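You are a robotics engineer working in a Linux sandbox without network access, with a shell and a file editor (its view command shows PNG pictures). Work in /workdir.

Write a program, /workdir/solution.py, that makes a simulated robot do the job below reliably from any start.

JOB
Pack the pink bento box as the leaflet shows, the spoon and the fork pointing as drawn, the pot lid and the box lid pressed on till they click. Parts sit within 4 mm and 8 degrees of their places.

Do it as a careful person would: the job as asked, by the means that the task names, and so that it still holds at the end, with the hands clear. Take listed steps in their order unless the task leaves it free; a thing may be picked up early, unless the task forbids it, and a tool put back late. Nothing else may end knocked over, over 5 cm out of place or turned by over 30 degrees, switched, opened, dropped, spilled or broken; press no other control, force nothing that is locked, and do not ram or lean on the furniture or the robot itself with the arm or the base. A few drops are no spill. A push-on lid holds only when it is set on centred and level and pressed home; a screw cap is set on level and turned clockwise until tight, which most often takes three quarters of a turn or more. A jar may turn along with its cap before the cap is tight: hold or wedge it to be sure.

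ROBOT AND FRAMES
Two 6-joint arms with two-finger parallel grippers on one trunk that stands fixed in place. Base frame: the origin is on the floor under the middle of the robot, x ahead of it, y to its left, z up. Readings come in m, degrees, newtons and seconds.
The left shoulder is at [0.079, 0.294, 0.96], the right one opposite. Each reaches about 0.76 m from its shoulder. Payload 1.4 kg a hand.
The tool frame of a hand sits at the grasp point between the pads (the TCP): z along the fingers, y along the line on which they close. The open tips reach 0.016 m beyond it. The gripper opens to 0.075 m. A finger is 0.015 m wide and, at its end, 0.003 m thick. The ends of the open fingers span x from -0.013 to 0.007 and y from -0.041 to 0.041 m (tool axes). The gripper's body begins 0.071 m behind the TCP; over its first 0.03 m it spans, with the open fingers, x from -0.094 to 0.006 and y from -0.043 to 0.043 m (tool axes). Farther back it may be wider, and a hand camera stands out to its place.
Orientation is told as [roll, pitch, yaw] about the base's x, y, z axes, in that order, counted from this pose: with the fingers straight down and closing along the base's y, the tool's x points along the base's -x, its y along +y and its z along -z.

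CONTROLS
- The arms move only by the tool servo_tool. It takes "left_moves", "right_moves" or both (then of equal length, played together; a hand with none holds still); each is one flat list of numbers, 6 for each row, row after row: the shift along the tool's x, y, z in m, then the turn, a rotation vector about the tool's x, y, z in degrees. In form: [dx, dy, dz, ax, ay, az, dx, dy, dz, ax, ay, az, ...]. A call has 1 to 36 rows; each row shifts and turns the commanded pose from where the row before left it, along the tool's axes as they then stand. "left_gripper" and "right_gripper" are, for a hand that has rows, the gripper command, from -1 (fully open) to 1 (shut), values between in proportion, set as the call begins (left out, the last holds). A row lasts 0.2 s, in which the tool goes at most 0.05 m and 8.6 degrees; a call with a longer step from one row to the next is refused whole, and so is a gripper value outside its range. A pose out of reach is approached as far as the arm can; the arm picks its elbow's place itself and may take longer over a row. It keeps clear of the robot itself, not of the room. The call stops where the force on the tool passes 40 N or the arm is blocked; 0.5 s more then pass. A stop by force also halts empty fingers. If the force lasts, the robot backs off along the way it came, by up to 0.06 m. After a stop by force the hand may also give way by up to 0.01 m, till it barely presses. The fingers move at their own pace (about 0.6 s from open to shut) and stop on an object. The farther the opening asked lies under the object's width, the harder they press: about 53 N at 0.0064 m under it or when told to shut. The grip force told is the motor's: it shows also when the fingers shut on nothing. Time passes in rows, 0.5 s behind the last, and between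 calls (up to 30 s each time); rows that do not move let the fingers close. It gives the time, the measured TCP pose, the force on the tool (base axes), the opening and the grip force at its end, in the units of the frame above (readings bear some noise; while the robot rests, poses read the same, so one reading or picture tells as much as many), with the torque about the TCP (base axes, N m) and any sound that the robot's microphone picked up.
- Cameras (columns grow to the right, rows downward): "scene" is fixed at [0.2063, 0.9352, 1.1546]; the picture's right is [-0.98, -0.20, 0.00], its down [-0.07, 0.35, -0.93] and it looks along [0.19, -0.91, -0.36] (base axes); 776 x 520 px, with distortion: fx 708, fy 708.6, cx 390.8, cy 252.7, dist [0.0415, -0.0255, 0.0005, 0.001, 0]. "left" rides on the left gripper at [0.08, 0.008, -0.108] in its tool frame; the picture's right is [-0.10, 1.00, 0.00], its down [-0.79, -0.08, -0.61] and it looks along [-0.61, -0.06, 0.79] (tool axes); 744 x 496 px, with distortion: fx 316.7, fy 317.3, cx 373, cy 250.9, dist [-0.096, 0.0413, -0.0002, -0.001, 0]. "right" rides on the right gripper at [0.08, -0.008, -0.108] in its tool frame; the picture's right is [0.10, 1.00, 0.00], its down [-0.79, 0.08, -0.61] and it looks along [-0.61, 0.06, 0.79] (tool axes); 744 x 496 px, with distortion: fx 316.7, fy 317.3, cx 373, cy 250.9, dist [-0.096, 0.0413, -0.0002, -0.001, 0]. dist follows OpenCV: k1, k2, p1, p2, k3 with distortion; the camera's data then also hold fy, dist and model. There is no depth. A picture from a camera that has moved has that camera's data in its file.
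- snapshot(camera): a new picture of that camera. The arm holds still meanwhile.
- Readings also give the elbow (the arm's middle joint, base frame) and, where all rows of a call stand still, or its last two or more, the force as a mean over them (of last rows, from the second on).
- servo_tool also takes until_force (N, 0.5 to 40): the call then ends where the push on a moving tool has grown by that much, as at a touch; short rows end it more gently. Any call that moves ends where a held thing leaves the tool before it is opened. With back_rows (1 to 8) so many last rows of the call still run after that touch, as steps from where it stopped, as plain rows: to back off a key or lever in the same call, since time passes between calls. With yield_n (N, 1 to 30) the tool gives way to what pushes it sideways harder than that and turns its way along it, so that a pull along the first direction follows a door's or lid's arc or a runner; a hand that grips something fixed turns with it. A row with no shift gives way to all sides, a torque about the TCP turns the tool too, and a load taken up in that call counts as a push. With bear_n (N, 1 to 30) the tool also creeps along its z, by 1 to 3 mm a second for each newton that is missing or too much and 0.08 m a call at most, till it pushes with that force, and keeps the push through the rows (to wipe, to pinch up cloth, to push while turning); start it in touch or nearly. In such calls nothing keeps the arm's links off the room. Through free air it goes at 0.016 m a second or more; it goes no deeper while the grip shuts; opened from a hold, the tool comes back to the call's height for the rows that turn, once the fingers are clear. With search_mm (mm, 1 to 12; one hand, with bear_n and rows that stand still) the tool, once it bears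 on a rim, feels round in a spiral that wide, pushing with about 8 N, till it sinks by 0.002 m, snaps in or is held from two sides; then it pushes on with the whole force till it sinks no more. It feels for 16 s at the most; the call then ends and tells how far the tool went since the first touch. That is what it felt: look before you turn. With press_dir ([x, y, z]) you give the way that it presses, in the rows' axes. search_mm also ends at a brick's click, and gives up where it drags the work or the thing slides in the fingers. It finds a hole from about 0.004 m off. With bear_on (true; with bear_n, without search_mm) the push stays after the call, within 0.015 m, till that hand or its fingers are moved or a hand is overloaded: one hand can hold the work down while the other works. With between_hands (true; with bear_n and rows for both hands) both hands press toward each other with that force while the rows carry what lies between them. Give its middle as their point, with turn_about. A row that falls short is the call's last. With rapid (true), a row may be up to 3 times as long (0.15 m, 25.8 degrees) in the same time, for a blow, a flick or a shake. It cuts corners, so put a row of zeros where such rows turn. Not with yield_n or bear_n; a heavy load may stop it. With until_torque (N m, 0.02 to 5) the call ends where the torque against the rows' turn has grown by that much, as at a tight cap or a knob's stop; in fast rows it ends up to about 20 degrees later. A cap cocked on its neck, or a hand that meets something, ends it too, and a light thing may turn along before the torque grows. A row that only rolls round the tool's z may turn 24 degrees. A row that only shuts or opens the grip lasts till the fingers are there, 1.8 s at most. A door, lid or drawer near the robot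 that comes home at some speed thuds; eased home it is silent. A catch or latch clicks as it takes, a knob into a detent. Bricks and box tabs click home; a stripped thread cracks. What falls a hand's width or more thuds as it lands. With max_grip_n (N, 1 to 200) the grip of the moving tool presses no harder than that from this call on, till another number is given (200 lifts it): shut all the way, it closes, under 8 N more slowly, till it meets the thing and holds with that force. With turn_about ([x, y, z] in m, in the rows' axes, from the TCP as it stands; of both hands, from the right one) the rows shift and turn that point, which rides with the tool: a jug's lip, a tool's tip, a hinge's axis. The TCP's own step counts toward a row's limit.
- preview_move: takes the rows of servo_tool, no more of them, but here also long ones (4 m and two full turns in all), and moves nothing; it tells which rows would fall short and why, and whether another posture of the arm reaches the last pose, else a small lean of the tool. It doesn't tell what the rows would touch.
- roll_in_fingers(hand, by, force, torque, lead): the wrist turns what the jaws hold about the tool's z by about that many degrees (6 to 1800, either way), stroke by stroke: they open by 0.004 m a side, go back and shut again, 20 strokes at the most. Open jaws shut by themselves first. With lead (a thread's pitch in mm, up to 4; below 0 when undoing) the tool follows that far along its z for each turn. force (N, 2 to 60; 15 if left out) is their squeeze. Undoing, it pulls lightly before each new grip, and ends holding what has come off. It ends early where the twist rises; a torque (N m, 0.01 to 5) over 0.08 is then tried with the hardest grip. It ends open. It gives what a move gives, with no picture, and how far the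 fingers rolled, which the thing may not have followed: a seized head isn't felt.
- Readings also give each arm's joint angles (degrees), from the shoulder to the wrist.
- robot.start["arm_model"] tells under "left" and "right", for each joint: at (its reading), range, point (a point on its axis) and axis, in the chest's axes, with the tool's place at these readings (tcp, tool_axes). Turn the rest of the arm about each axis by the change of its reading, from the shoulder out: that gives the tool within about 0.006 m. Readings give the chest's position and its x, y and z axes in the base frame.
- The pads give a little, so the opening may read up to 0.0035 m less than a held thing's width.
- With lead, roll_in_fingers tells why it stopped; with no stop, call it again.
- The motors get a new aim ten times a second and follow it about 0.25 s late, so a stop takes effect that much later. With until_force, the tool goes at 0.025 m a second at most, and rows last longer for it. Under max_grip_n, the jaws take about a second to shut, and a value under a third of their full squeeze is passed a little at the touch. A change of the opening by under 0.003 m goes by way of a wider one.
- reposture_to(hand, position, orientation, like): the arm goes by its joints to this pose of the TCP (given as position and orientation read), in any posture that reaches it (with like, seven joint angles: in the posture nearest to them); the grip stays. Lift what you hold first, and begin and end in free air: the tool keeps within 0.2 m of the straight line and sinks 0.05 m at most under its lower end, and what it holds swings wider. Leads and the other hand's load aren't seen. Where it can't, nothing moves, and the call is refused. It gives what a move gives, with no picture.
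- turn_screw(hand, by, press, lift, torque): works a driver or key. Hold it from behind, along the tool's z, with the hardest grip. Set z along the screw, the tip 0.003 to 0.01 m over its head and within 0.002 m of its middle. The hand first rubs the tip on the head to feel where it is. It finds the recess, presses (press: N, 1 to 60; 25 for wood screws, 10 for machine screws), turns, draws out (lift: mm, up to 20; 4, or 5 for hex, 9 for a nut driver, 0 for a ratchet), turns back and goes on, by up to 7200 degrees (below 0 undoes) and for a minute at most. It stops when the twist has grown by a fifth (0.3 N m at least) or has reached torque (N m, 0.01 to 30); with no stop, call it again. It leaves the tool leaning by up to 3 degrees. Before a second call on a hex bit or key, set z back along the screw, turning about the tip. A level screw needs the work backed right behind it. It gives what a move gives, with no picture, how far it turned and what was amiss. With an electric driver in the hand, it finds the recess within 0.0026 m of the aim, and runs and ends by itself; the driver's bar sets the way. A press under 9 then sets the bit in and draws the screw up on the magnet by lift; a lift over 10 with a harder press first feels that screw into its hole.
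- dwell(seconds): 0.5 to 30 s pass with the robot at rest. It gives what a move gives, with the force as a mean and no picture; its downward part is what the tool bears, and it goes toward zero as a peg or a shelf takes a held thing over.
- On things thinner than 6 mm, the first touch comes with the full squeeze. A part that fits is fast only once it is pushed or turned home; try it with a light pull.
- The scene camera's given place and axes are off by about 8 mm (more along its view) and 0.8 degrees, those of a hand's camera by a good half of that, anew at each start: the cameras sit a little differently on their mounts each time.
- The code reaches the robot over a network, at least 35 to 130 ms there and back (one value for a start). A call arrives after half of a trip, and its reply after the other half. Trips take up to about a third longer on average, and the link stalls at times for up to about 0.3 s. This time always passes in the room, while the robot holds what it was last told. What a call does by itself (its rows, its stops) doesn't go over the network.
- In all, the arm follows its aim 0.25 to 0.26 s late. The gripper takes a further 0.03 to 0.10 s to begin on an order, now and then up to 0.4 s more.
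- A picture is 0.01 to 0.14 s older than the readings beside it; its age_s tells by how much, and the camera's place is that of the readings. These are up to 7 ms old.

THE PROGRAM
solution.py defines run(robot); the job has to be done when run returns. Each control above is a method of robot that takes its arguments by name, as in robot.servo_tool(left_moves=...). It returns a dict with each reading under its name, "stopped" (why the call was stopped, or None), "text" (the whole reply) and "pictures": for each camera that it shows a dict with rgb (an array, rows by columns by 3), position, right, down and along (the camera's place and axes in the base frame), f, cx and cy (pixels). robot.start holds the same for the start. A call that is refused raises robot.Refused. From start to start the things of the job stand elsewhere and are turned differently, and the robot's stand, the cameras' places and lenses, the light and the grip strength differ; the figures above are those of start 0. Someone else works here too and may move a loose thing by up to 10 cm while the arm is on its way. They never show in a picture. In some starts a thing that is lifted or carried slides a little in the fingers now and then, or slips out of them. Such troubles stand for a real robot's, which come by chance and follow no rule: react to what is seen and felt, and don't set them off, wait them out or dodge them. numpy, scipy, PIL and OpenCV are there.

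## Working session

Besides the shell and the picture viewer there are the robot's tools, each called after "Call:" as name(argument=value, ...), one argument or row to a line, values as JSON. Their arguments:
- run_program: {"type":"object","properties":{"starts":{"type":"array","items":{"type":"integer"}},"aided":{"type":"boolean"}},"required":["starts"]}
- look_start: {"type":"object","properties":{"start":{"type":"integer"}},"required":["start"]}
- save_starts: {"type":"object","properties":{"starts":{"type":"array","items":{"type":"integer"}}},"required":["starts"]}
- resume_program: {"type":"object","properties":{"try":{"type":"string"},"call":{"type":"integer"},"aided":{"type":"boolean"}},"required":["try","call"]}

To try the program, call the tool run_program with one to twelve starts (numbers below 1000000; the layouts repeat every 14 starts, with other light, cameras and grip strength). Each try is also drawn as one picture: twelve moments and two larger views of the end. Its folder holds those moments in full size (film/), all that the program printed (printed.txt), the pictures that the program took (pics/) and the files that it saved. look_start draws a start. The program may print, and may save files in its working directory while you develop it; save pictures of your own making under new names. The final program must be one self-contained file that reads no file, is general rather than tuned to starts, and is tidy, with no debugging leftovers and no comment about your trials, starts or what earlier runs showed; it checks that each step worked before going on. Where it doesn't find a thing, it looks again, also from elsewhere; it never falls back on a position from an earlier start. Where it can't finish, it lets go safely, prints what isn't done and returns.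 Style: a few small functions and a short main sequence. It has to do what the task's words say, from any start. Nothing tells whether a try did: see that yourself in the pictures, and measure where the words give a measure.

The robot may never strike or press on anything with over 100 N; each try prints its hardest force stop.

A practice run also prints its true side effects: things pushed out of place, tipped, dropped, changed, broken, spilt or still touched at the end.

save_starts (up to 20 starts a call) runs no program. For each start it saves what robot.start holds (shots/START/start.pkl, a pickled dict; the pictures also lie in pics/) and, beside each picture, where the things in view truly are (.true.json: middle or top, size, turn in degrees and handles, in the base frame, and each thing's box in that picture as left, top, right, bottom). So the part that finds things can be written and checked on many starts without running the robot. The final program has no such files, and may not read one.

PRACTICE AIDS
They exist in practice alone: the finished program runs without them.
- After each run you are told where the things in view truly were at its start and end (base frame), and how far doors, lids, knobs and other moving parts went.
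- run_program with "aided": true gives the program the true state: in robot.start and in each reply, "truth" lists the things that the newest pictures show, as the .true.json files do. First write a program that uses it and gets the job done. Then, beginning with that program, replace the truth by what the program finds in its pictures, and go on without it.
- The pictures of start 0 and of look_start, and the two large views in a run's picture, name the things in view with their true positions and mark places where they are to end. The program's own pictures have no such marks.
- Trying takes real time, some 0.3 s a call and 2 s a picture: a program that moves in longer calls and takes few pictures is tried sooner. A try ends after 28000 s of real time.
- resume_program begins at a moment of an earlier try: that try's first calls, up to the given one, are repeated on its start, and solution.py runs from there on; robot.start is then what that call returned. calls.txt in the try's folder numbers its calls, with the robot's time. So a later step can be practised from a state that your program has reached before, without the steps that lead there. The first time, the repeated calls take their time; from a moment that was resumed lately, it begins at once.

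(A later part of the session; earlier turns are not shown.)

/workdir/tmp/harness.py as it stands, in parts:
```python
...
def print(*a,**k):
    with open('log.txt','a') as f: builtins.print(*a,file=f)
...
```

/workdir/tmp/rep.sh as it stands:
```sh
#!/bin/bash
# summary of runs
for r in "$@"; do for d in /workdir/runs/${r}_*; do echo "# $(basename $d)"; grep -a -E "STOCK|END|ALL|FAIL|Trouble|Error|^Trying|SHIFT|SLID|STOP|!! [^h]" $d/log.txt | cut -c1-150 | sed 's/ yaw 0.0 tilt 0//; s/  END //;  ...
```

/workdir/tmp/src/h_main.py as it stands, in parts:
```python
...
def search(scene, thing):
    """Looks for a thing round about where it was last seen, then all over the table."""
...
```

Call:
run_program(
  starts=[28,29,30,31,32,33,34],
  aided=true,
)

```text
start 28: the program ran to its end; ended at 1309 s after 889 calls; force stops 0; side effects: none; picture: runs/022_start28/film.png
truly, at the start (base frame, m): pink bento box middle [0.475, -0.067, 0.774], turned 86.0 degrees; long white divider middle [0.444, 0.418, 0.763], turned -107.0 degrees; short teal divider middle [0.586, 0.117, 0.767], turned -90.0 degrees; rice roll middle [0.534, 0.285, 0.763], turned -167.0 degrees; rice roll middle [0.342, 0.008, 0.759], turned -5.0 degrees; rice roll middle [0.458, 0.294, 0.763], turned 10.0 degrees; rice roll middle [0.365, 0.384, 0.759], turned -59.0 degrees; yellow fluted cup middle [0.601, -0.126, 0.756], turned 22.0 degrees; cherry tomato middle [0.506, 0.129, 0.761], turned -4.0 degrees; white sauce pot middle [0.638, 0.232, 0.755], turned 171.0 degrees; cream cutlery deck middle [0.398, -0.317, 0.757], turned -90.0 degrees; blue baby spoon middle [0.343, -0.1, 0.751], turned -99.0 degrees; orange baby fork middle [0.544, -0.443, 0.755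], turned -180.0 degrees; green pot lid middle [0.628, -0.002, 0.753], turned 130.0 degrees; teal bento lid middle [0.544, -0.317, 0.762], turned -90.0 degrees; blue tray middle [0.471, 0.185, 0.752], turned -90.0 degrees
truly, at the end (base frame, m): pink bento box middle [0.415, -0.06, 0.774], turned -178.0 degrees; long white divider middle [0.416, -0.059, 0.767], turned 92.0 degrees; short teal divider middle [0.372, -0.06, 0.767], turned 3.0 degrees; rice roll middle [0.48, -0.085, 0.763], turned 179.0 degrees; rice roll middle [0.437, -0.085, 0.763], turned -12.0 degrees; rice roll middle [0.437, -0.032, 0.763], turned 23.0 degrees; rice roll middle [0.48, -0.03, 0.763], turned -127.0 degrees; yellow fluted cup middle [0.368, -0.033, 0.76], turned 96.0 degrees; cherry tomato middle [0.367, -0.034, 0.764], turned -61.0 degrees; white sauce pot middle [0.371, -0.09, 0.759], turned 87.0 degrees; cream cutlery deck middle [0.414, -0.06, 0.793], turned 2.0 degrees; blue baby spoon middle [0.416, -0.09, 0.795], turned -177.0 degrees; orange baby fork middle [0.414, -0.03, 0.795], turned -178.0 degrees; green pot lid middle [0.371, -0.09, 0.772], turned 122.0 degrees; teal bento lid middle [0.45, -0.323, 0.762], turned 2.0 degrees; yellow tray middle [0.471, -0.345, 0.751], turned -90.0 degrees

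start 29: the program ran to its end; ended at 1249 s after 655 calls; force stops 0; side effects: none; picture: runs/022_start29/film.png
truly, at the start (base frame, m): pink bento box middle [0.521, 0.071, 0.774], turned 38.0 degrees; long white divider middle [0.69, 0.356, 0.763], turned 66.0 degrees; short teal divider middle [0.586, 0.267, 0.767], turned -90.0 degrees; rice roll middle [0.545, 0.242, 0.763], turned -152.0 degrees; rice roll middle [0.3, 0.285, 0.759], turned 69.0 degrees; rice roll middle [0.346, 0.04, 0.759], turned 157.0 degrees; rice roll middle [0.543, 0.309, 0.763], turned -65.0 degrees; yellow fluted cup middle [0.466, 0.558, 0.756], turned 155.0 degrees; cherry tomato middle [0.446, 0.331, 0.761], turned 104.0 degrees; white sauce pot middle [0.3, 0.354, 0.755], turned 171.0 degrees; cream cutlery deck middle [0.404, -0.16, 0.757], turned -88.0 degrees; blue baby spoon middle [0.409, -0.286, 0.755], turned -177.0 degrees; orange baby fork middle [0.555, -0.279, 0.755], turned -177.0 degrees; green pot lid middle [0.38, 0.558, 0.753], turned -22.0 degrees; teal bento lid middle [0.55, -0.153, 0.762], turned -88.0 degrees; blue tray middle [0.471, 0.335, 0.752], turned -90.0 degrees
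truly, at the end (base frame, m): pink bento box middle [0.428, 0.032, 0.774], turned 179.0 degrees; long white divider middle [0.428, 0.032, 0.767], turned -91.0 degrees; short teal divider middle [0.384, 0.033, 0.767], turned -1.0 degrees; rice roll middle [0.448, 0.06, 0.763], turned -133.0 degrees; rice roll middle [0.48, 0.017, 0.763], turned 46.0 degrees; rice roll middle [0.445, 0.004, 0.763], turned 145.0 degrees; rice roll middle [0.492, 0.057, 0.763], turned -35.0 degrees; yellow fluted cup middle [0.466, 0.558, 0.756], turned 155.0 degrees; cherry tomato middle [0.446, 0.331, 0.761], turned 104.0 degrees; white sauce pot middle [0.3, 0.354, 0.755], turned 171.0 degrees; cream cutlery deck middle [0.404, -0.16, 0.757], turned -88.0 degrees; blue baby spoon middle [0.409, -0.286, 0.755], turned -177.0 degrees; orange baby fork middle [0.555, -0.279, 0.755], turned -177.0 degrees; green pot lid middle [0.38, 0.558, 0.753], turned -22.0 degrees; teal bento lid middle [0.55, -0.153, 0.762], turned -88.0 degrees; blue tray middle [0.471, 0.335, 0.752], turned -90.0 degrees

start 30: the program ran to its end; ended at 1307 s after 810 calls; force stops 0; side effects: none; picture: runs/022_start30/film.png
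truly, at the start (base frame, m): pink bento box middle [0.394, -0.086, 0.774], turned 58.0 degrees; long white divider middle [0.683, 0.183, 0.763], turned -6.0 degrees; short teal divider middle [0.586, 0.117, 0.767], turned -90.0 degrees; rice roll middle [0.445, 0.185, 0.763], turned 93.0 degrees; rice roll middle [0.59, 0.027, 0.759], turned 161.0 degrees; rice roll middle [0.492, 0.278, 0.763], turned -136.0 degrees; rice roll middle [0.593, -0.076, 0.759], turned 50.0 degrees; yellow fluted cup middle [0.467, 0.413, 0.756], turned 68.0 degrees; cherry tomato middle [0.545, 0.112, 0.761], turned -19.0 degrees; white sauce pot middle [0.373, 0.373, 0.755], turned 74.0 degrees; cream cutlery deck middle [0.398, -0.317, 0.757], turned -90.0 degrees; blue baby spoon middle [0.398, -0.443, 0.755], turned -180.0 degrees; orange baby fork middle [0.544, -0.443, 0.755], turned -180.0 degrees; green pot lid middle [0.697, 0.252, 0.753], turned -46.0 degrees; teal bento lid middle [0.544, -0.317, 0.762], turned -90.0 degrees; yellow tray middle [0.471, -0.345, 0.751], turned -90.0 degrees
truly, at the end (base frame, m): pink bento box middle [0.412, -0.063, 0.774], turned -178.0 degrees; long white divider middle [0.413, -0.063, 0.767], turned -88.0 degrees; short teal divider middle [0.37, -0.064, 0.767], turned 2.0 degrees; rice roll middle [0.477, -0.087, 0.763], turned 86.0 degrees; rice roll middle [0.433, -0.035, 0.763], turned -138.0 degrees; rice roll middle [0.476, -0.035, 0.763], turned -124.0 degrees; rice roll middle [0.435, -0.091, 0.763], turned 23.0 degrees; yellow fluted cup middle [0.366, -0.037, 0.76], turned -20.0 degrees; cherry tomato middle [0.366, -0.034, 0.764], turned -77.0 degrees; white sauce pot middle [0.368, -0.095, 0.759], turned -75.0 degrees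; cream cutlery deck middle [0.413, -0.063, 0.793], turned 2.0 degrees; blue baby spoon middle [0.411, -0.094, 0.795], turned -178.0 degrees; orange baby fork middle [0.411, -0.033, 0.795], turned -178.0 degrees; green pot lid middle [0.368, -0.095, 0.772], turned -128.0 degrees; teal bento lid middle [0.412, -0.063, 0.809], turned 2.0 degrees; yellow tray middle [0.471, -0.345, 0.751], turned -90.0 degrees

start 31: the program ran to its end; ended at 365 s after 159 calls; force stops 0; side effects: none; picture: runs/022_start31/film.png
truly, at the start (base frame, m): pink bento box middle [0.501, -0.09, 0.774], turned 147.0 degrees; long white divider middle [0.669, 0.192, 0.763], turned -99.0 degrees; short teal divider middle [0.586, 0.117, 0.767], turned -90.0 degrees; rice roll middle [0.506, 0.292, 0.763], turned -135.0 degrees; rice roll middle [0.568, 0.394, 0.759], turned 82.0 degrees; rice roll middle [0.506, 0.161, 0.763], turned 174.0 degrees; rice roll middle [0.322, 0.362, 0.759], turned 5.0 degrees; yellow fluted cup middle [0.534, 0.088, 0.76], turned -55.0 degrees; cherry tomato middle [0.341, -0.141, 0.757], turned 115.0 degrees; white sauce pot middle [0.495, 0.371, 0.755], turned -154.0 degrees; cream cutlery deck middle [0.398, -0.317, 0.757], turned -90.0 degrees; blue baby spoon middle [0.398, -0.443, 0.755], turned -180.0 degrees; orange baby fork middle [0.634, -0.481, 0.751], turned -159.0 degrees; green pot lid middle [0.405, 0.364, 0.753], turned -154.0 degrees; teal bento lid middle [0.544, -0.317, 0.762], turned -90.0 degrees; blue tray middle [0.471, 0.185, 0.752], turned -90.0 degrees
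truly, at the end (base frame, m): pink bento box middle [0.416, -0.057, 0.774], turned -179.0 degrees; long white divider middle [0.416, -0.034, 0.767], turned 0.0 degrees; short teal divider middle [0.586, 0.117, 0.767], turned -90.0 degrees; rice roll middle [0.506, 0.292, 0.763], turned -135.0 degrees; rice roll middle [0.568, 0.394, 0.759], turned 82.0 degrees; rice roll middle [0.506, 0.161, 0.763], turned 174.0 degrees; rice roll middle [0.322, 0.362, 0.759], turned 5.0 degrees; yellow fluted cup middle [0.534, 0.088, 0.76], turned -55.0 degrees; cherry tomato middle [0.419, 0.249, 0.761], turned 174.0 degrees; white sauce pot middle [0.495, 0.371, 0.755], turned -154.0 degrees; cream cutlery deck middle [0.398, -0.317, 0.757], turned -90.0 degrees; blue baby spoon middle [0.398, -0.443, 0.755], turned -180.0 degrees; orange baby fork middle [0.634, -0.481, 0.751], turned -159.0 degrees; green pot lid middle [0.405, 0.364, 0.753], turned -154.0 degrees; teal bento lid middle [0.544, -0.317, 0.762], turned -90.0 degrees; yellow tray middle [0.471, -0.345, 0.751], turned -90.0 degrees

start 32: the program ran to its end; ended at 481 s after 253 calls; force stops 0; side effects: none; picture: runs/022_start32/film.png
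truly, at the start (base frame, m): pink bento box middle [0.507, 0.064, 0.774], turned 86.0 degrees; long white divider middle [0.698, 0.408, 0.763], turned -83.0 degrees; short teal divider middle [0.586, 0.267, 0.767], turned -90.0 degrees; rice roll middle [0.42, 0.51, 0.759], turned 172.0 degrees; rice roll middle [0.365, 0.265, 0.763], turned -80.0 degrees; rice roll middle [0.353, 0.037, 0.759], turned 92.0 degrees; rice roll middle [0.53, 0.412, 0.763], turned 179.0 degrees; yellow fluted cup middle [0.395, 0.112, 0.756], turned -31.0 degrees; cherry tomato middle [0.617, 0.085, 0.757], turned 1.0 degrees; white sauce pot middle [0.317, 0.513, 0.755], turned -177.0 degrees; cream cutlery deck middle [0.398, -0.167, 0.757], turned -90.0 degrees; blue baby spoon middle [0.398, -0.293, 0.755], turned -180.0 degrees; orange baby fork middle [0.582, -0.347, 0.751], turned -10.0 degrees; green pot lid middle [0.474, 0.4, 0.757], turned -77.0 degrees; teal bento lid middle [0.544, -0.167, 0.762], turned -90.0 degrees; blue tray middle [0.471, 0.335, 0.752], turned -90.0 degrees
truly, at the end (base frame, m): pink bento box middle [0.416, 0.04, 0.774], turned 180.0 degrees; long white divider middle [0.698, 0.408, 0.763], turned -83.0 degrees; short teal divider middle [0.586, 0.267, 0.767], turned -90.0 degrees; rice roll middle [0.44, 0.258, 0.763], turned 132.0 degrees; rice roll middle [0.53, 0.412, 0.763], turned 179.0 degrees; yellow fluted cup middle [0.512, 0.268, 0.76], turned -31.0 degrees; cherry tomato middle [0.617, 0.085, 0.757], turned 1.0 degrees; white sauce pot middle [0.317, 0.513, 0.755], turned -177.0 degrees; cream cutlery deck middle [0.398, -0.167, 0.757], turned -90.0 degrees; blue baby spoon middle [0.398, -0.293, 0.755], turned -180.0 degrees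; orange baby fork middle [0.582, -0.347, 0.751], turned -10.0 degrees; green pot lid middle [0.474, 0.4, 0.757], turned -77.0 degrees; teal bento lid middle [0.544, -0.167, 0.762], turned -90.0 degrees; blue tray middle [0.471, 0.335, 0.752], turned -90.0 degrees; yellow tray middle [0.471, -0.195, 0.751], turned -90.0 degrees

start 33: the program ran to its end; ended at 2398 s after 1472 calls; force stops 0; side effects: none; picture: runs/022_start33/film.png
truly, at the start (base frame, m): pink bento box middle [0.577, -0.098, 0.774], turned 85.0 degrees; long white divider middle [0.473, 0.227, 0.767], turned 98.0 degrees; short teal divider middle [0.636, 0.117, 0.767], turned -90.0 degrees; rice roll middle [0.417, -0.123, 0.759], turned -88.0 degrees; rice roll middle [0.55, 0.379, 0.759], turned -174.0 degrees; rice roll middle [0.538, 0.192, 0.763], turned 104.0 degrees; rice roll middle [0.401, 0.279, 0.763], turned -15.0 degrees; yellow fluted cup middle [0.697, 0.175, 0.756], turned -135.0 degrees; cherry tomato middle [0.72, 0.257, 0.757], turned -133.0 degrees; white sauce pot middle [0.344, 0.075, 0.755], turned 170.0 degrees; cream cutlery deck middle [0.448, -0.317, 0.757], turned -90.0 degrees; blue baby spoon middle [0.448, -0.443, 0.755], turned -180.0 degrees; orange baby fork middle [0.594, -0.443, 0.755], turned -180.0 degrees; green pot lid middle [0.501, 0.071, 0.758], turned -69.0 degrees; teal bento lid middle [0.594, -0.317, 0.762], turned -90.0 degrees; yellow tray middle [0.521, -0.345, 0.751], turned -90.0 degrees
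truly, at the end (base frame, m): pink bento box middle [0.397, -0.032, 0.774], turned -162.0 degrees; long white divider middle [0.397, -0.032, 0.767], turned 108.0 degrees; short teal divider middle [0.356, -0.045, 0.767], turned 18.0 degrees; rice roll middle [0.466, -0.039, 0.763], turned -111.0 degrees; rice roll middle [0.452, 0.012, 0.763], turned -146.0 degrees; rice roll middle [0.414, -0.005, 0.763], turned 135.0 degrees; rice roll middle [0.426, -0.063, 0.763], turned 29.0 degrees; yellow fluted cup middle [0.347, -0.022, 0.76], turned -45.0 degrees; cherry tomato middle [0.349, -0.026, 0.764], turned 126.0 degrees; white sauce pot middle [0.364, -0.076, 0.759], turned 96.0 degrees; cream cutlery deck middle [0.398, -0.032, 0.793], turned 18.0 degrees; orange baby fork middle [0.387, -0.003, 0.795], turned -162.0 degrees; green pot lid middle [0.364, -0.076, 0.772], turned -152.0 degrees; teal bento lid middle [0.397, -0.032, 0.809], turned 18.0 degrees; yellow tray middle [0.521, -0.345, 0.751], turned -90.0 degrees; blue tray middle [0.518, 0.184, 0.752], turned -84.0 degrees

start 34: the program ran to its end; ended at 1175 s after 712 calls; force stops 0; side effects: none; picture: runs/022_start34/film.png
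truly, at the start (base frame, m): pink bento box middle [0.529, -0.064, 0.774], turned -157.0 degrees; long white divider middle [0.52, 0.375, 0.763], turned -155.0 degrees; short teal divider middle [0.586, 0.117, 0.767], turned -90.0 degrees; rice roll middle [0.436, 0.076, 0.763], turned 140.0 degrees; rice roll middle [0.365, -0.161, 0.759], turned 64.0 degrees; rice roll middle [0.35, 0.197, 0.763], turned 83.0 degrees; rice roll middle [0.525, 0.129, 0.763], turned 26.0 degrees; yellow fluted cup middle [0.334, 0.391, 0.756], turned 135.0 degrees; cherry tomato middle [0.593, 0.234, 0.761], turned 26.0 degrees; white sauce pot middle [0.667, 0.187, 0.755], turned 16.0 degrees; cream cutlery deck middle [0.398, -0.317, 0.757], turned -90.0 degrees; blue baby spoon middle [0.345, -0.486, 0.751], turned 2.0 degrees; orange baby fork middle [0.534, -0.497, 0.751], turned 179.0 degrees; green pot lid middle [0.426, 0.37, 0.753], turned -2.0 degrees; teal bento lid middle [0.544, -0.317, 0.762], turned -90.0 degrees; yellow tray middle [0.471, -0.345, 0.751], turned -90.0 degrees
truly, at the end (base frame, m): pink bento box middle [0.376, -0.038, 0.774], turned -153.0 degrees; cream cutlery deck middle [0.377, -0.038, 0.793], turned 28.0 degrees; blue baby spoon middle [0.504, -0.26, 0.751], turned 101.0 degrees; orange baby fork middle [0.365, -0.011, 0.795], turned -152.0 degrees; teal bento lid middle [0.591, 0.023, 0.783], turned -68.0 degrees; blue tray middle [0.466, 0.241, 0.752], turned -77.0 degrees
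```

```bash
cd /workdir/tmp; ./rep.sh 022
```

```text
# 022_start28
STOCK 18 leaflet ?;long divider [0.0 -0.0 0.0];short divider [0.7 0.2 0.0];roll [1.9 -1.0 0.0];roll [-0.1 0.8 0.0];  SHIFT roll [1.2 -4.3];roll [-0.1 0.7 0.0] yaw -0.0 tilt 0;  SHIFT roll [-2.8 0.0];Trying again: the roll is not where it was.;roll [-2.1 0.5 0.0];pot [1.2 -1.1 0.0];cup [1.2 1.5 0.0] yaw -0.0 tilt 0;Trying again: the pot lid is not where it was.;  SHIFT pot lid [2.2 -3.8];  SHIFT pot lid [2.9 -4.5];pot lid [2.6 -1.9 1.0] yaw -0.0 tilt 0;  SHIFT cup [0.5 -3.4];  SHIFT cup [3.7 -0.4];Trying again: the cup was not gripped.;  SHIFT cup [3.6 -0.4];Trying again: the cup was not gripped.;  SHIFT cup [3.8 -0.3];Trying again: the cup was not gripped.;  SHIFT cup [3.7 -0.0];Trying again: the cup was not gripped.;tomato [3.2 1.5 0.0] yaw -0.0 tilt 0;  ALL [-1.0 -1.0 0.0] [-0.3 -0.8 0.0] [0.8 -2.0 0.0] [-0.1 -0.2 0.0] [-1.1 -0.3 0.0] [-2.1 -0.5 0.0] [1.2 -0.1 0.0] [2.2 -0.5 0.0] [1.2 -0.1 1.0] [3.2;deck [0.0 1.0 1.0];fork [-0.0 -0.0 2.0];spoon [0.0 0.0 2.0] yaw 1.0 tilt 0;Trying again: the box is not where it was.;Trying again: the box is not where it was.;Trying again: the box is not where it was.;Trying again: the box is not where it was.;Trying again: the box is not where it was.;Trying again: the box is not where it was.;Trying again: the box is not where it was.;FAIL Traceback (most recent call last):;    pack(sc,STEPS[i],packed);th=list(packed)[-1];print('  END',th.name,rel(th.name,th.pose,place_of(STEPS[i])));    raise Trouble(f'the {thing.name} could not be brought to its place');<run_path>.Trouble: the lid could not be brought to its place;== step 13 lid call 650 t=1012 cpu=268
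# 022_start29
STOCK 18 leaflet ?, roll 25;Trying again: the roll is not where it was.;   [183] look 0.72,0.90,0.89/0.56 [-8.0 -0.1 -3.0 -0.2 0.2 -0.2] SLID true [-2.9 -5.1 61.0] yaw 27.0 tilt 2 off [-2.8 -4.2 63.9 -2.2 -2.3 26.5] F [0.6;long divider [1.0 -1.0 0.0];short divider [-0.3 -1.0 0.0] yaw 1.0 tilt 0;  SHIFT roll [2.9 -2.0];  SHIFT roll [3.7 -2.4];  SHIFT roll [4.3 -0.8];Trying again: the roll is not where it was.;  SHIFT roll [4.2 -0.8];Trying again: the roll is not where it was.;  SHIFT roll [4.2 -0.8];Trying again: the roll is not where it was.;roll [4.4 -0.4 0.0];  SHIFT roll [4.3 -0.7];Trying again: the roll is not where it was.;  SHIFT roll [4.2 -0.7];Trying again: the roll is not where it was.;  SHIFT roll [4.2 -0.7];Trying again: the roll is not where it was.;  SHIFT roll [4.2 -0.7];Trying again: the roll is not where it was.;  SHIFT roll [4.3 -0.6];Trying again: the roll is not where it was.;roll [3.4 -1.6 0.0];  SHIFT roll [4.9 0.1];Trying again: the roll is not where it was.;  SHIFT roll [4.8 0.0];Trying again: the roll is not where it was.;  SHIFT roll [4.8 0.1];Trying again: the roll is not where it was.;  SHIFT roll [4.4 0.0];Trying again: the roll is not where it was.;  SHIFT roll [5.0 0.1];Trying again: the roll is not where it was.;roll [11.1 -13.3 0.0];  SHIFT roll [5.0 0.2];Trying again: the roll is not where it was.;  SHIFT roll [4.4 0.0];Trying again: the roll is not where it was.;  SHIFT roll [4.8 0.2];Trying again: the roll is not where it was.;  SHIFT roll [5.0 0.1];Trying again: the roll is not where it was.;  SHIFT roll [4.9 0.1];Trying again: the roll is not where it was.;roll [-0.2 1.3 0.0] yaw -0.0 tilt 0;Trying again: the pot was not gripped.;Trying again: the pot was not gripped.;Trying again: the pot was not gripped.;Trying again: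 the pot was not gripped.;Trying again: the pot was not gripped.;Trying again: the pot was not gripped.;Trying again: the pot was not gripped.;FAIL Traceback (most recent call last):;    pack(sc,STEPS[i],packed);th=list(packed)[-1];print('  END',th.name,rel(th.name,th.pose,place_of(STEPS[i])));    raise Trouble(f'the {thing.name} could not be brought to its place');<run_path>.Trouble: the pot could not be brought to its place;== step 6 pot call 562 t=1100 cpu=427
# 022_start30
STOCK 18 leaflet ?;Trying again: the box was not gripped.;   [61] look 0.14,0.49,0.34/0.72 [-1.2 1.6 5.8 -5.4 -0.6 4.6] SLID true [3.4 -4.1 12.2 -0.8 -6.4 -2.5] tilt 9 off [-8.4 1.1 11.2 0.8 6.4 -2.4] F [1.7 ;long divider [-1.0 0.1 0.0];short divider [0.7 -0.5 0.0];   [163] look 0.20,0.59,0.43/0.98 [-2.5 0.0 -5.1 -0.1 -0.4 0.0] SLID true [-3.9 -5.5 73.2] yaw 0.0 tilt 6 off [-3.7 -4.2 76.9 -0.3 1.2 0.5] F [-1.3 -0;roll [0.4 0.4 0.0];roll [0.4 -0.8 0.0];  SHIFT roll [-0.4 -2.8];  SHIFT roll [0.3 -3.0];  SHIFT roll [1.4 -2.7];roll [3.3 -1.3 0.0] yaw -0.0 tilt 0;  SHIFT roll [3.3 -1.4];roll [-1.6 0.7 0.0];  SHIFT pot [3.0 -3.3];Trying again: the pot is not where it was.;  SHIFT pot [2.9 -3.3];Trying again: the pot is not where it was.;  SHIFT pot [3.0 -3.3];Trying again: the pot is not where it was.;  SHIFT pot [2.9 -3.3];Trying again: the pot is not where it was.;  SHIFT pot [3.0 -3.3];Trying again: the pot is not where it was.;pot [2.6 -3.9 0.0] yaw -0.0 tilt 0;  SHIFT pot [3.0 -3.3];Trying again: the pot is not where it was.;  SHIFT pot [3.0 -3.3];Trying again: the pot is not where it was.;  SHIFT pot [3.0 -3.3];Trying again: the pot is not where it was.;  SHIFT pot [2.9 -3.2];Trying again: the pot is not where it was.;  SHIFT pot [3.0 -3.3];Trying again: the pot is not where it was.;cup [-0.3 -2.2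 0.0] yaw -0.0 tilt 0;  SHIFT pot lid [2.7 -1.6];  SHIFT pot lid [3.3 -2.7];pot lid [1.7 0.1 1.0] yaw -0.0 tilt 0;  SHIFT cup [2.3 -3.7];Trying again: the cup is not where it was.;  SHIFT cup [2.5 -3.2];Trying again: the cup was not gripped.;  SHIFT cup [2.5 -3.1];Trying again: the cup was not gripped.;  SHIFT cup [2.7 -2.4];Trying again: the cup is not where it was.;  SHIFT cup [2.7 -2.3];Trying again: the cup is not where it was.;tomato [2.6 -3.3 0.0] yaw -0.0 tilt 0;  ALL [0.0 0.0 0.0] [-1.3 -0.5 0.0] [1.4 0.4 0.0] [1.4 0.1 0.0] [-0.7 -1.1 0.0] [-0.5 1.6 0.0] [1.8 1.1 0.0] [2.7 -0.3 0.0] [1.8 1.1 1.0] [2.6 -3.3 0.;deck [0.0 1.0 1.0];fork [-0.0 -0.0 2.0];  SHIFT spoon [-2.8 -2.2];spoon [2.1 0.9 2.0];lid [0.0 0.0 1.0];== step 14  call 808 t=1303 cpu=349
# 022_start31
STOCK 18 leaflet 161/0, cup 6;  plan long divider left 10.7 [668. 225. 782. -59.  50.   7.] b34 -> 2.3 [379. -35. 782.  -0.  50.   0.] b95 STOP;Trying again: the long divider is not where it was.;  plan long divider left 11.6 [667. 223. 780. -60.  45.   7.] b26 -> 1.2 [380. -35. 783.  -0.  45.   0.] b91 STOP;Trying again: the long divider is not where it was.;  plan long divider left 10.7 [668. 224. 779. -60.  50.   7.] b34 -> 2.3 [379. -35. 782.  -0.  50.   0.] b95 STOP;Trying again: the long divider is not where it was.;  plan long divider left 11.8 [668. 224. 780. -59.  45.   7.] b26 -> 1.2 [380. -35. 783.  -0.  45.   0.] b91 STOP;Trying again: the long divider is not where it was.;  plan long divider left 10.7 [669. 225. 779. -59.  50.   7.] b34 -> 2.3 [379. -35. 782.  -0.  50.   0.] b95 STOP;Trying again: the long divider is not where it was.;  plan long divider left 10.7 [668. 225. 779. -59.  50.   7.] b34 -> 2.3 [379. -35. 782.  -0.  50.   0.] b95 STOP;Trying again: the long divider is not where it was.;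  plan long divider left 10.7 [668. 224. 779. -60.  50.   7.] b34 -> 2.3 [379. -35. 782.  -0.  50.   0.] b95 STOP;FAIL Traceback (most recent call last):;    pack(sc,STEPS[i],packed);th=list(packed)[-1];print('  END',th.name,rel(th.name,th.pose,place_of(STEPS[i])));    raise Trouble(f'the {thing.name} could not be brought to its place');<run_path>.Trouble: the long divider could not be brought to its place;== step 0 long divider call 84 t=141 cpu=90
# 022_start32
STOCK 18 leaflet 159/0, roll 22;Trying again: the roll is not where it was.;  plan long divider left 15.1 [688. 438. 782. -34.  55.   7.] b31 -> 2.4 [384. 176. 782. -45.  55.   0.] b138 STOP;Trying again: the long divider is not where it was.;  plan long divider left 16.3 [689. 439. 781. -34.  50.   7.] b22 -> 1.7 [384. 176. 782. -45.  50.   0.] b135 STOP;Trying again: the long divider is not where it was.;  plan long divider left 16.1 [696. 373. 780.  46.  55.  -0.] b33 -> 2.4 [384. 176. 782. -45.  55.   0.] b138 STOP;Trying again: the long divider was not gripped.;  plan long divider left 15.3 [687. 441. 779. -33.  51.   7.] b24 -> 1.7 [384. 176. 782. -45.  50.   0.] b135 STOP;Trying again: the long divider is not where it was.;  plan long divider left 16.3 [689. 438. 780. -33.  50.   7.] b22 -> 1.7 [384. 176. 782. -45.  50.   0.] b135 STOP;Trying again: the long divider is not where it was.;  plan long divider left 16.3 [689. 438. 780. -34.  50.   7.] b21 -> 1.7 [384. 176. 782. -45.  50.   0.] b135 STOP;Trying again: the long divider is not where it was.;  plan long divider left 15.9 [687. 439. 780. -34.  50.   7.] b22 -> 1.7 [384. 176. 782. -45.  50.   0.] b135 STOP;Trying again: the long divider is not where it was.;FAIL Traceback (most recent call last):;    pack(sc,STEPS[i],packed);th=list(packed)[-1];print('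  END',th.name,rel(th.name,th.pose,place_of(STEPS[i])));    raise Trouble(f'the {thing.name} could not be brought to its place');<run_path>.Trouble: the long divider could not be brought to its place;== step 0 long divider call 195 t=306 cpu=113
# 022_start33
STOCK 18 leaflet ?, roll 16, cup 7;Trying again: the roll is not where it was.;Trying again: the long divider does not go in.;Trying again: the long divider does not go in.;   [353] look 0.74,0.93,0.93/0.52 [-7.1 0.0 -4.3 -0.3 -0.0 -0.1] SLID true [-2.6 10.1 75.0] yaw 25.0 tilt 1 off [-2.6 8.1 78.5 -0.8 0.3 24.6] F [1.7 -;long divider [-0.0 0.0 0.0];short divider [0.7 -0.3 0.0];  SHIFT roll [2.9 -1.4];Trying again: the roll is not where it was.;  SHIFT roll [2.7 -1.4];Trying again: the roll is not where it was.;  SHIFT roll [2.8 -1.4];Trying again: the roll is not where it was.;  SHIFT roll [2.9 -1.4];Trying again: the roll is not where it was.;roll [2.8 -0.3 0.0];  SHIFT roll [2.9 -1.5];Trying again: the roll is not where it was.;  SHIFT roll [3.0 -1.4];Trying again: the roll is not where it was.;  SHIFT roll [2.9 -1.4];Trying again: the roll is not where it was.;roll [-0.1 -0.5 0.0];  SHIFT roll [3.1 -1.3];Trying again: the roll is not where it was.;  SHIFT roll [2.8 -1.4];Trying again: the roll is not where it was.;  SHIFT roll [3.1 -1.2];Trying again: the roll is not where it was.;  SHIFT roll [2.9 -1.4];  SHIFT roll [3.9 7.7];roll [0.7 2.1 0.0] yaw -0.0 tilt 0;  SHIFT roll [4.4 11.1];Trying again: the roll was not gripped.;  SHIFT roll [4.7 10.9];Trying again: the roll was not gripped.;  SHIFT roll [4.7 10.8];Trying again: the roll was not gripped.;  SHIFT roll [4.7 10.8];Trying again: the roll was not gripped.;  SHIFT roll [4.7 10.8];Trying again: the roll was not gripped.;roll [-1.7 0.6 0.0];  SHIFT roll [4.6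 11.2];  SHIFT roll [4.7 10.7];Trying again: the roll was not gripped.;  SHIFT roll [4.7 10.8];  SHIFT roll [4.5 10.2];Trying again: the roll was not gripped.;  SHIFT roll [4.7 10.7];Trying again: the roll was not gripped.;pot [1.2 -1.0 0.0];  plan cup left 1.7 [695. 176. 772. -11.  45.   0.] b41 -> 1.2 [422. 114. 776.  10.  45.   0.] b115 STOP;  SHIFT roll [4.7 10.8];Trying again: the roll was not gripped.;  SHIFT roll [4.7 10.9];Trying again: the roll was not gripped.;  SHIFT roll [4.8 10.9];Trying again: the roll was not gripped.;  SHIFT roll [4.7 10.8];Trying again: the roll was not gripped.;  SHIFT roll [4.6 10.8];Trying again: the roll was not gripped.;cup [1.4 0.8 0.0] yaw -0.0 tilt 0;  SHIFT roll [4.5 11.2];Trying again: the roll was not gripped.;  SHIFT roll [4.7 10.8];Trying again: the roll was not gripped.;  SHIFT roll [4.6 10.8];Trying again: the roll was not gripped.;  SHIFT roll [4.7 10.8];  SHIFT roll [4.7 10.8];Trying again: the roll slipped out.;pot lid [2.7 2.7 1.0] yaw -0.0 tilt 0;  SHIFT roll [2.8 8.7];  SHIFT roll [2.7 10.8];Trying again: the roll was not gripped.;  SHIFT roll [3.0 10.8];Trying again: the roll was not gripped.;  SHIFT roll [3.2 10.9];  SHIFT roll [4.0 10.7];Trying again: the roll was not gripped.;tomato [1.4 7.5 0.0] yaw -0.0 tilt 0;  ALL [1.0 -0.3 0.0] [0.4 -1.6 0.0] [5.3 10.7 0.0] [-2.4 6.0 0.0] [-0.1 0.6 0.0] [-1.6 2.2 0.0] [1.4 2.4 0.0] [2.1 3.0 0.0] [1.4 2.4 1.0] [1.4 7.5 0.0;   [1203] look 0.71,0.84,0.84/0.70 [0.6 0.0 -0.3 0.1 -0.1 0.0] SLID true [1.0 -0.3 46.0] off [1.8 -0.1 48.1 0.2 -0.2 0.2] F [-1.7 -1.3 ;deck [0.0 0.0 1.0];fork [0.5 -0.7 2.0];spoon [0.7 -1.8 2.0] yaw 1.0 tilt 0;Trying again: the box is not where it was.;Trying again: the box is not where it was.;Trying again: the box is not where it was.;Trying again: the box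 is not where it was.;Trying again: the box is not where it was.;lid [0.0 0.0 1.0];== step 14  call 1470 t=2394 cpu=626
# 022_start34
STOCK 18 leaflet ?, fork 7/5;long divider [1.0 0.0 0.0];short divider [-1.3 1.0 0.0];roll [2.4 -0.4 0.0];roll [2.4 1.4 0.0] yaw -0.0 tilt 0;Trying again: the roll is not where it was.;roll [-0.6 -0.4 0.0] yaw -0.0 tilt 0;roll [1.4 0.4 0.0];  SHIFT pot [-1.4 -6.5];Trying again: the pot is not where it was.;  SHIFT pot [-1.4 -6.5];Trying again: the pot is not where it was.;  SHIFT pot [-1.4 -6.4];Trying again: the pot is not where it was.;  SHIFT pot [-1.4 -6.5];Trying again: the pot is not where it was.;  SHIFT pot [-1.5 -6.4];Trying again: the pot is not where it was.;pot [-1.3 -7.3 0.0];  SHIFT pot [-1.4 -6.5];Trying again: the pot is not where it was.;  SHIFT pot [-1.3 -6.5];Trying again: the pot is not where it was.;  SHIFT pot [-1.4 -6.5];Trying again: the pot is not where it was.;  SHIFT pot [-1.4 -6.5];Trying again: the pot is not where it was.;  SHIFT pot [-1.4 -6.5];Trying again: the pot is not where it was.;cup [-0.3 -0.7 0.0];  SHIFT pot lid [-1.4 -4.3];  SHIFT pot lid [3.1 -4.1];  SHIFT pot lid [2.8 -4.4];  SHIFT pot lid [5.3 -4.9];  SHIFT pot lid [2.0 -4.6];pot lid [8.0 -5.0 1.0] yaw -0.0 tilt 0;  SHIFT pot lid [7.3 -6.1];Trying again: the pot lid is not where it was.;  SHIFT pot lid [6.9 -6.5];Trying again: the pot lid is not where it was.;  SHIFT pot lid [6.8 -6.4];Trying again: the pot lid is not where it was.;  SHIFT pot lid [6.8 -6.5];Trying again: the pot lid is not where it was.;  SHIFT pot lid [6.8 -6.6];Trying again: the pot lid is not where it was.;tomato [0.2 -2.0 0.0];  ALL [0.0 0.0 0.0] [-0.2 0.7 0.0] [2.7 -1.3 0.0] [3.0 1.4 0.0] [-0.3 -1.0 0.0] [1.9 0.6 0.0] [8.0 -5.0 0.0] [1.2 -1.1 0.0] [8.0 -5.0 1.0] [0.2 -2.0 0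;deck [-0.0 0.0 1.0] yaw -1.0 tilt 0;fork [-1.6 0.0 2.0] yaw 1.0 tilt 0;  plan spoon right 3.5 [ 335. -489.  765.   -8.   35.    0.] b128 -> 2.1 [410. 148. 769.  90.  35.   0.] b48 STOP;Trying again: the spoon slipped out.;FAIL  the spoon slipped out;    pack(sc,STEPS[i],packed);th=list(packed)[-1];print('  END',th.name,rel(th.name,th.pose,place_of(STEPS[i])));    raise Trouble(f'the {thing.name} is nowhere to be seen');<run_path>.Trouble: the spoon is nowhere to be seen;== step 12 spoon call 645 t=1028 cpu=319
```

```bash
cd /workdir/tmp; cat > rep.py <<'E'
import sys,glob,re,itertools
for r in sys.argv[1:]:
  for d in sorted(glob.glob(f'/workdir/runs/{r}*')):
    out=[];last=''
    for l in open(d+'/log.txt',errors='ignore'):
        l=l.strip()
        if l.startswith('=='): last=l
        if l.startswith('STOCK'): out.append(l.replace(' leaflet ?','').replace('STOCK ','S'))
        elif l.startswith('END'): out.append(re.sub(r' yaw -?0.0| tilt 0|END | 0.0(?=\])','',l).replace(' divider',''))
        elif l.startswith('SHIFT'): out.append('>'+l[6:].split(' [')[0])
        elif l.startswith('Trying'): out.append('!'+l[18:-1].replace('is not where it was','lost').replace('was not gripped','nogrip'))
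        elif 'SLID' in l: out.append('SLID'+l.split(']')[0][1:])
        elif l.endswith('STOP'): out.append('stop')
        elif re.search(r'!! [^h]',l): out.append(l[:70])
        elif re.search(r'Trouble:|Error|^Stopped',l): out.append(l.replace('<run_path>.','')[:90])
        elif l.startswith('ALL'): out.append('ALL '+' '.join(f'{(float(a)**2+float(b)**2)**.5:.1f}' for a,b in re.findall(r'\[(\S+) (\S+) ',l)[2:]))
    s=';'.join(out)+';'
    s=re.sub(r'((?:[^;]+;){1,2})\1+',lambda m:f'{len(m.group(0))//len(m.group(1))}x({m.group(1)[:-1]});',s)
    print('#',d.split('/')[-1],s,last[3:])
E
rm rep.sh; sed -n '/== step 12/,$p' /workdir/runs/022_start34/log.txt | cut -c1-170 | head -40; grep -a -E "END|== " /workdir/runs/022_start34/log.txt | tail -8
```

```text
== step 12 spoon call 645 t=1028 cpu=319
  plan spoon right 3.5 [ 335. -489.  765.   -8.   35.    0.] b128 -> 2.1 [410. 148. 769.  90.  35.   0.] b48 STOP
   [648] fit spoon 0.86/1.00 moved [4.9 -0.5 1.8 -0.5 0.5 -0.4] true [1.8 -4.3 1.8 -0.5 0.5 -0.0] tilt 0
   [652] fit spoon 0.65/1.00 moved [0.3 1.7 0.5 -0.4 0.2 0.7] true [2.1 -2.6 2.3 -0.9 0.7 0.7] tilt 0
   [655] gripped w 16.9 slid [1.3 0.0 0.5 0.0 -0.1 0.0]
Trying again: the spoon slipped out.
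   [661] fit box 0.65/0.79 moved [23.3 -35.1 2.5 -0.2 -0.0 24.1] true [1.4 2.3 2.5 -0.2 0.0 0.4] tilt 0
   [664] fit spoon 0.03/1.00 moved [-13.0 -2.3 0.8 -0.0 -0.0 0.1] true [392.9 -12.3 4.8 -0.0 -0.0 -12.9] tilt 180
   [664] fit spoon 0.34/1.00 moved [-0.1 -3.4 0.4 0.1 -0.0 -2.1] true [376.3 26.1 4.4 0.0 -0.1 -91.1] tilt 180
   [664] fit spoon 0.31/1.00 moved [-2.9 4.7 0.5 -0.0 -0.0 0.6] true [375.0 23.1 4.5 0.0 -0.0 91.6] tilt 180
   [664] fit spoon 0.23/0.98 moved [6.1 -0.2 0.9 0.0 -0.1 -1.1] true [380.3 -126.3 4.9 -0.0 -0.1 -90.1] tilt 180
   [667] fit spoon 0.01/1.00 moved [-4.1 -6.1 0.2 0.0 -0.0 0.8] true [400.7 -18.1 4.2 0.0 -0.0 -12.3] tilt 180
   [667] fit spoon 0.29/0.91 moved [0.3 -5.0 -0.2 -0.0 0.0 -2.0] true [489.9 84.8 3.8 -0.0 -0.0 179.0] tilt 180
   [667] fit spoon 0.34/0.94 moved [-3.2 3.9 -0.8 0.1 0.1 -2.2] true [423.9 83.0 3.2 0.0 0.1 4.8] tilt 180
   [667] fit spoon 0.35/1.00 moved [-2.1 -4.3 -0.6 -0.0 -0.1 -1.9] true [433.6 83.0 3.4 0.1 -0.1 179.1] tilt 180
   [670] fit spoon 0.04/1.00 moved [-12.7 -3.6 0.6 0.0 0.0 1.4] true [392.9 -13.7 4.6 0.0 0.0 -11.6] tilt 180
   [670] fit spoon 0.38/1.00 moved [-1.3 -2.5 0.5 0.0 -0.0 -2.6] true [377.1 27.4 4.5 -0.0 -0.1 -91.6] tilt 180
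   [670] fit spoon 0.35/0.99 moved [3.7 -2.0 0.3 0.0 -0.0 -0.9] true [380.2 -136.8 4.3 0.0 -0.1 -90.0] tilt 180
   [670] fit spoon 0.34/1.00 moved [-6.1 3.9 -0.1 -0.0 -0.0 2.6] true [376.6 24.0 3.9 0.0 -0.1 93.6] tilt 180
   [673] fit spoon 0.05/1.00 moved [-15.3 -2.8 -0.8 -0.0 -0.0 0.3] true [390.5 -12.3 3.2 -0.0 -0.0 -12.7] tilt 180
   [673] fit spoon 0.39/1.00 moved [-3.6 -2.5 -0.2 -0.0 -0.0 -1.3] true [373.0 30.5 3.8 -0.1 0.0 -90.3] tilt 180
   [673] fit spoon 0.40/0.86 moved [-0.4 4.6 -0.2 -0.0 0.0 -1.7] true [422.6 84.7 3.8 -0.0 0.0 5.3] tilt 180
   [673] fit spoon 0.37/1.00 moved [-5.3 3.9 0.2 0.1 0.0 1.2] true [372.6 25.5 4.2 0.0 0.0 92.2] tilt 180
FAIL  the spoon slipped out

During handling of the above exception, another exception occurred:

Traceback (most recent call last):
  File "solution.py", line 1511, in run
    pack(sc,STEPS[i],packed);th=list(packed)[-1];print('  END',th.name,rel(th.name,th.pose,place_of(STEPS[i])))
    ~~~~^^^^^^^^^^^^^^^^^^^^
  File "solution.py", line 1371, in pack
    bring(scene, thing, place, step.set_down, box)
    ~~~~~^^^^^^^^^^^^^^^^^^^^^^^^^^^^^^^^^^^^^^^^^
  File "solution.py", line 1300, in bring
    search(scene, thing)
    ~~~~~~^^^^^^^^^^^^^^
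  File "solution.py", line 1276, in search
    raise Trouble(f'the {thing.name} is nowhere to be seen')
<run_path>.Trouble: the spoon is nowhere to be seen
== step 9 tomato call 528 t=827 cpu=268
  END tomato [0.2 -2.0 0.0] yaw 0.0 tilt 0
== step 10 deck call 582 t=948 cpu=311
  END deck [-0.0 0.0 1.0] yaw -1.0 tilt 0
== step 11 fork call 610 t=986 cpu=313
  END fork [-1.6 0.0 2.0] yaw 1.0 tilt 0
== step 12 spoon call 645 t=1028 cpu=319
    pack(sc,STEPS[i],packed);th=list(packed)[-1];print('  END',th.name,rel(th.name,th.pose,place_of(STEPS[i])))
```

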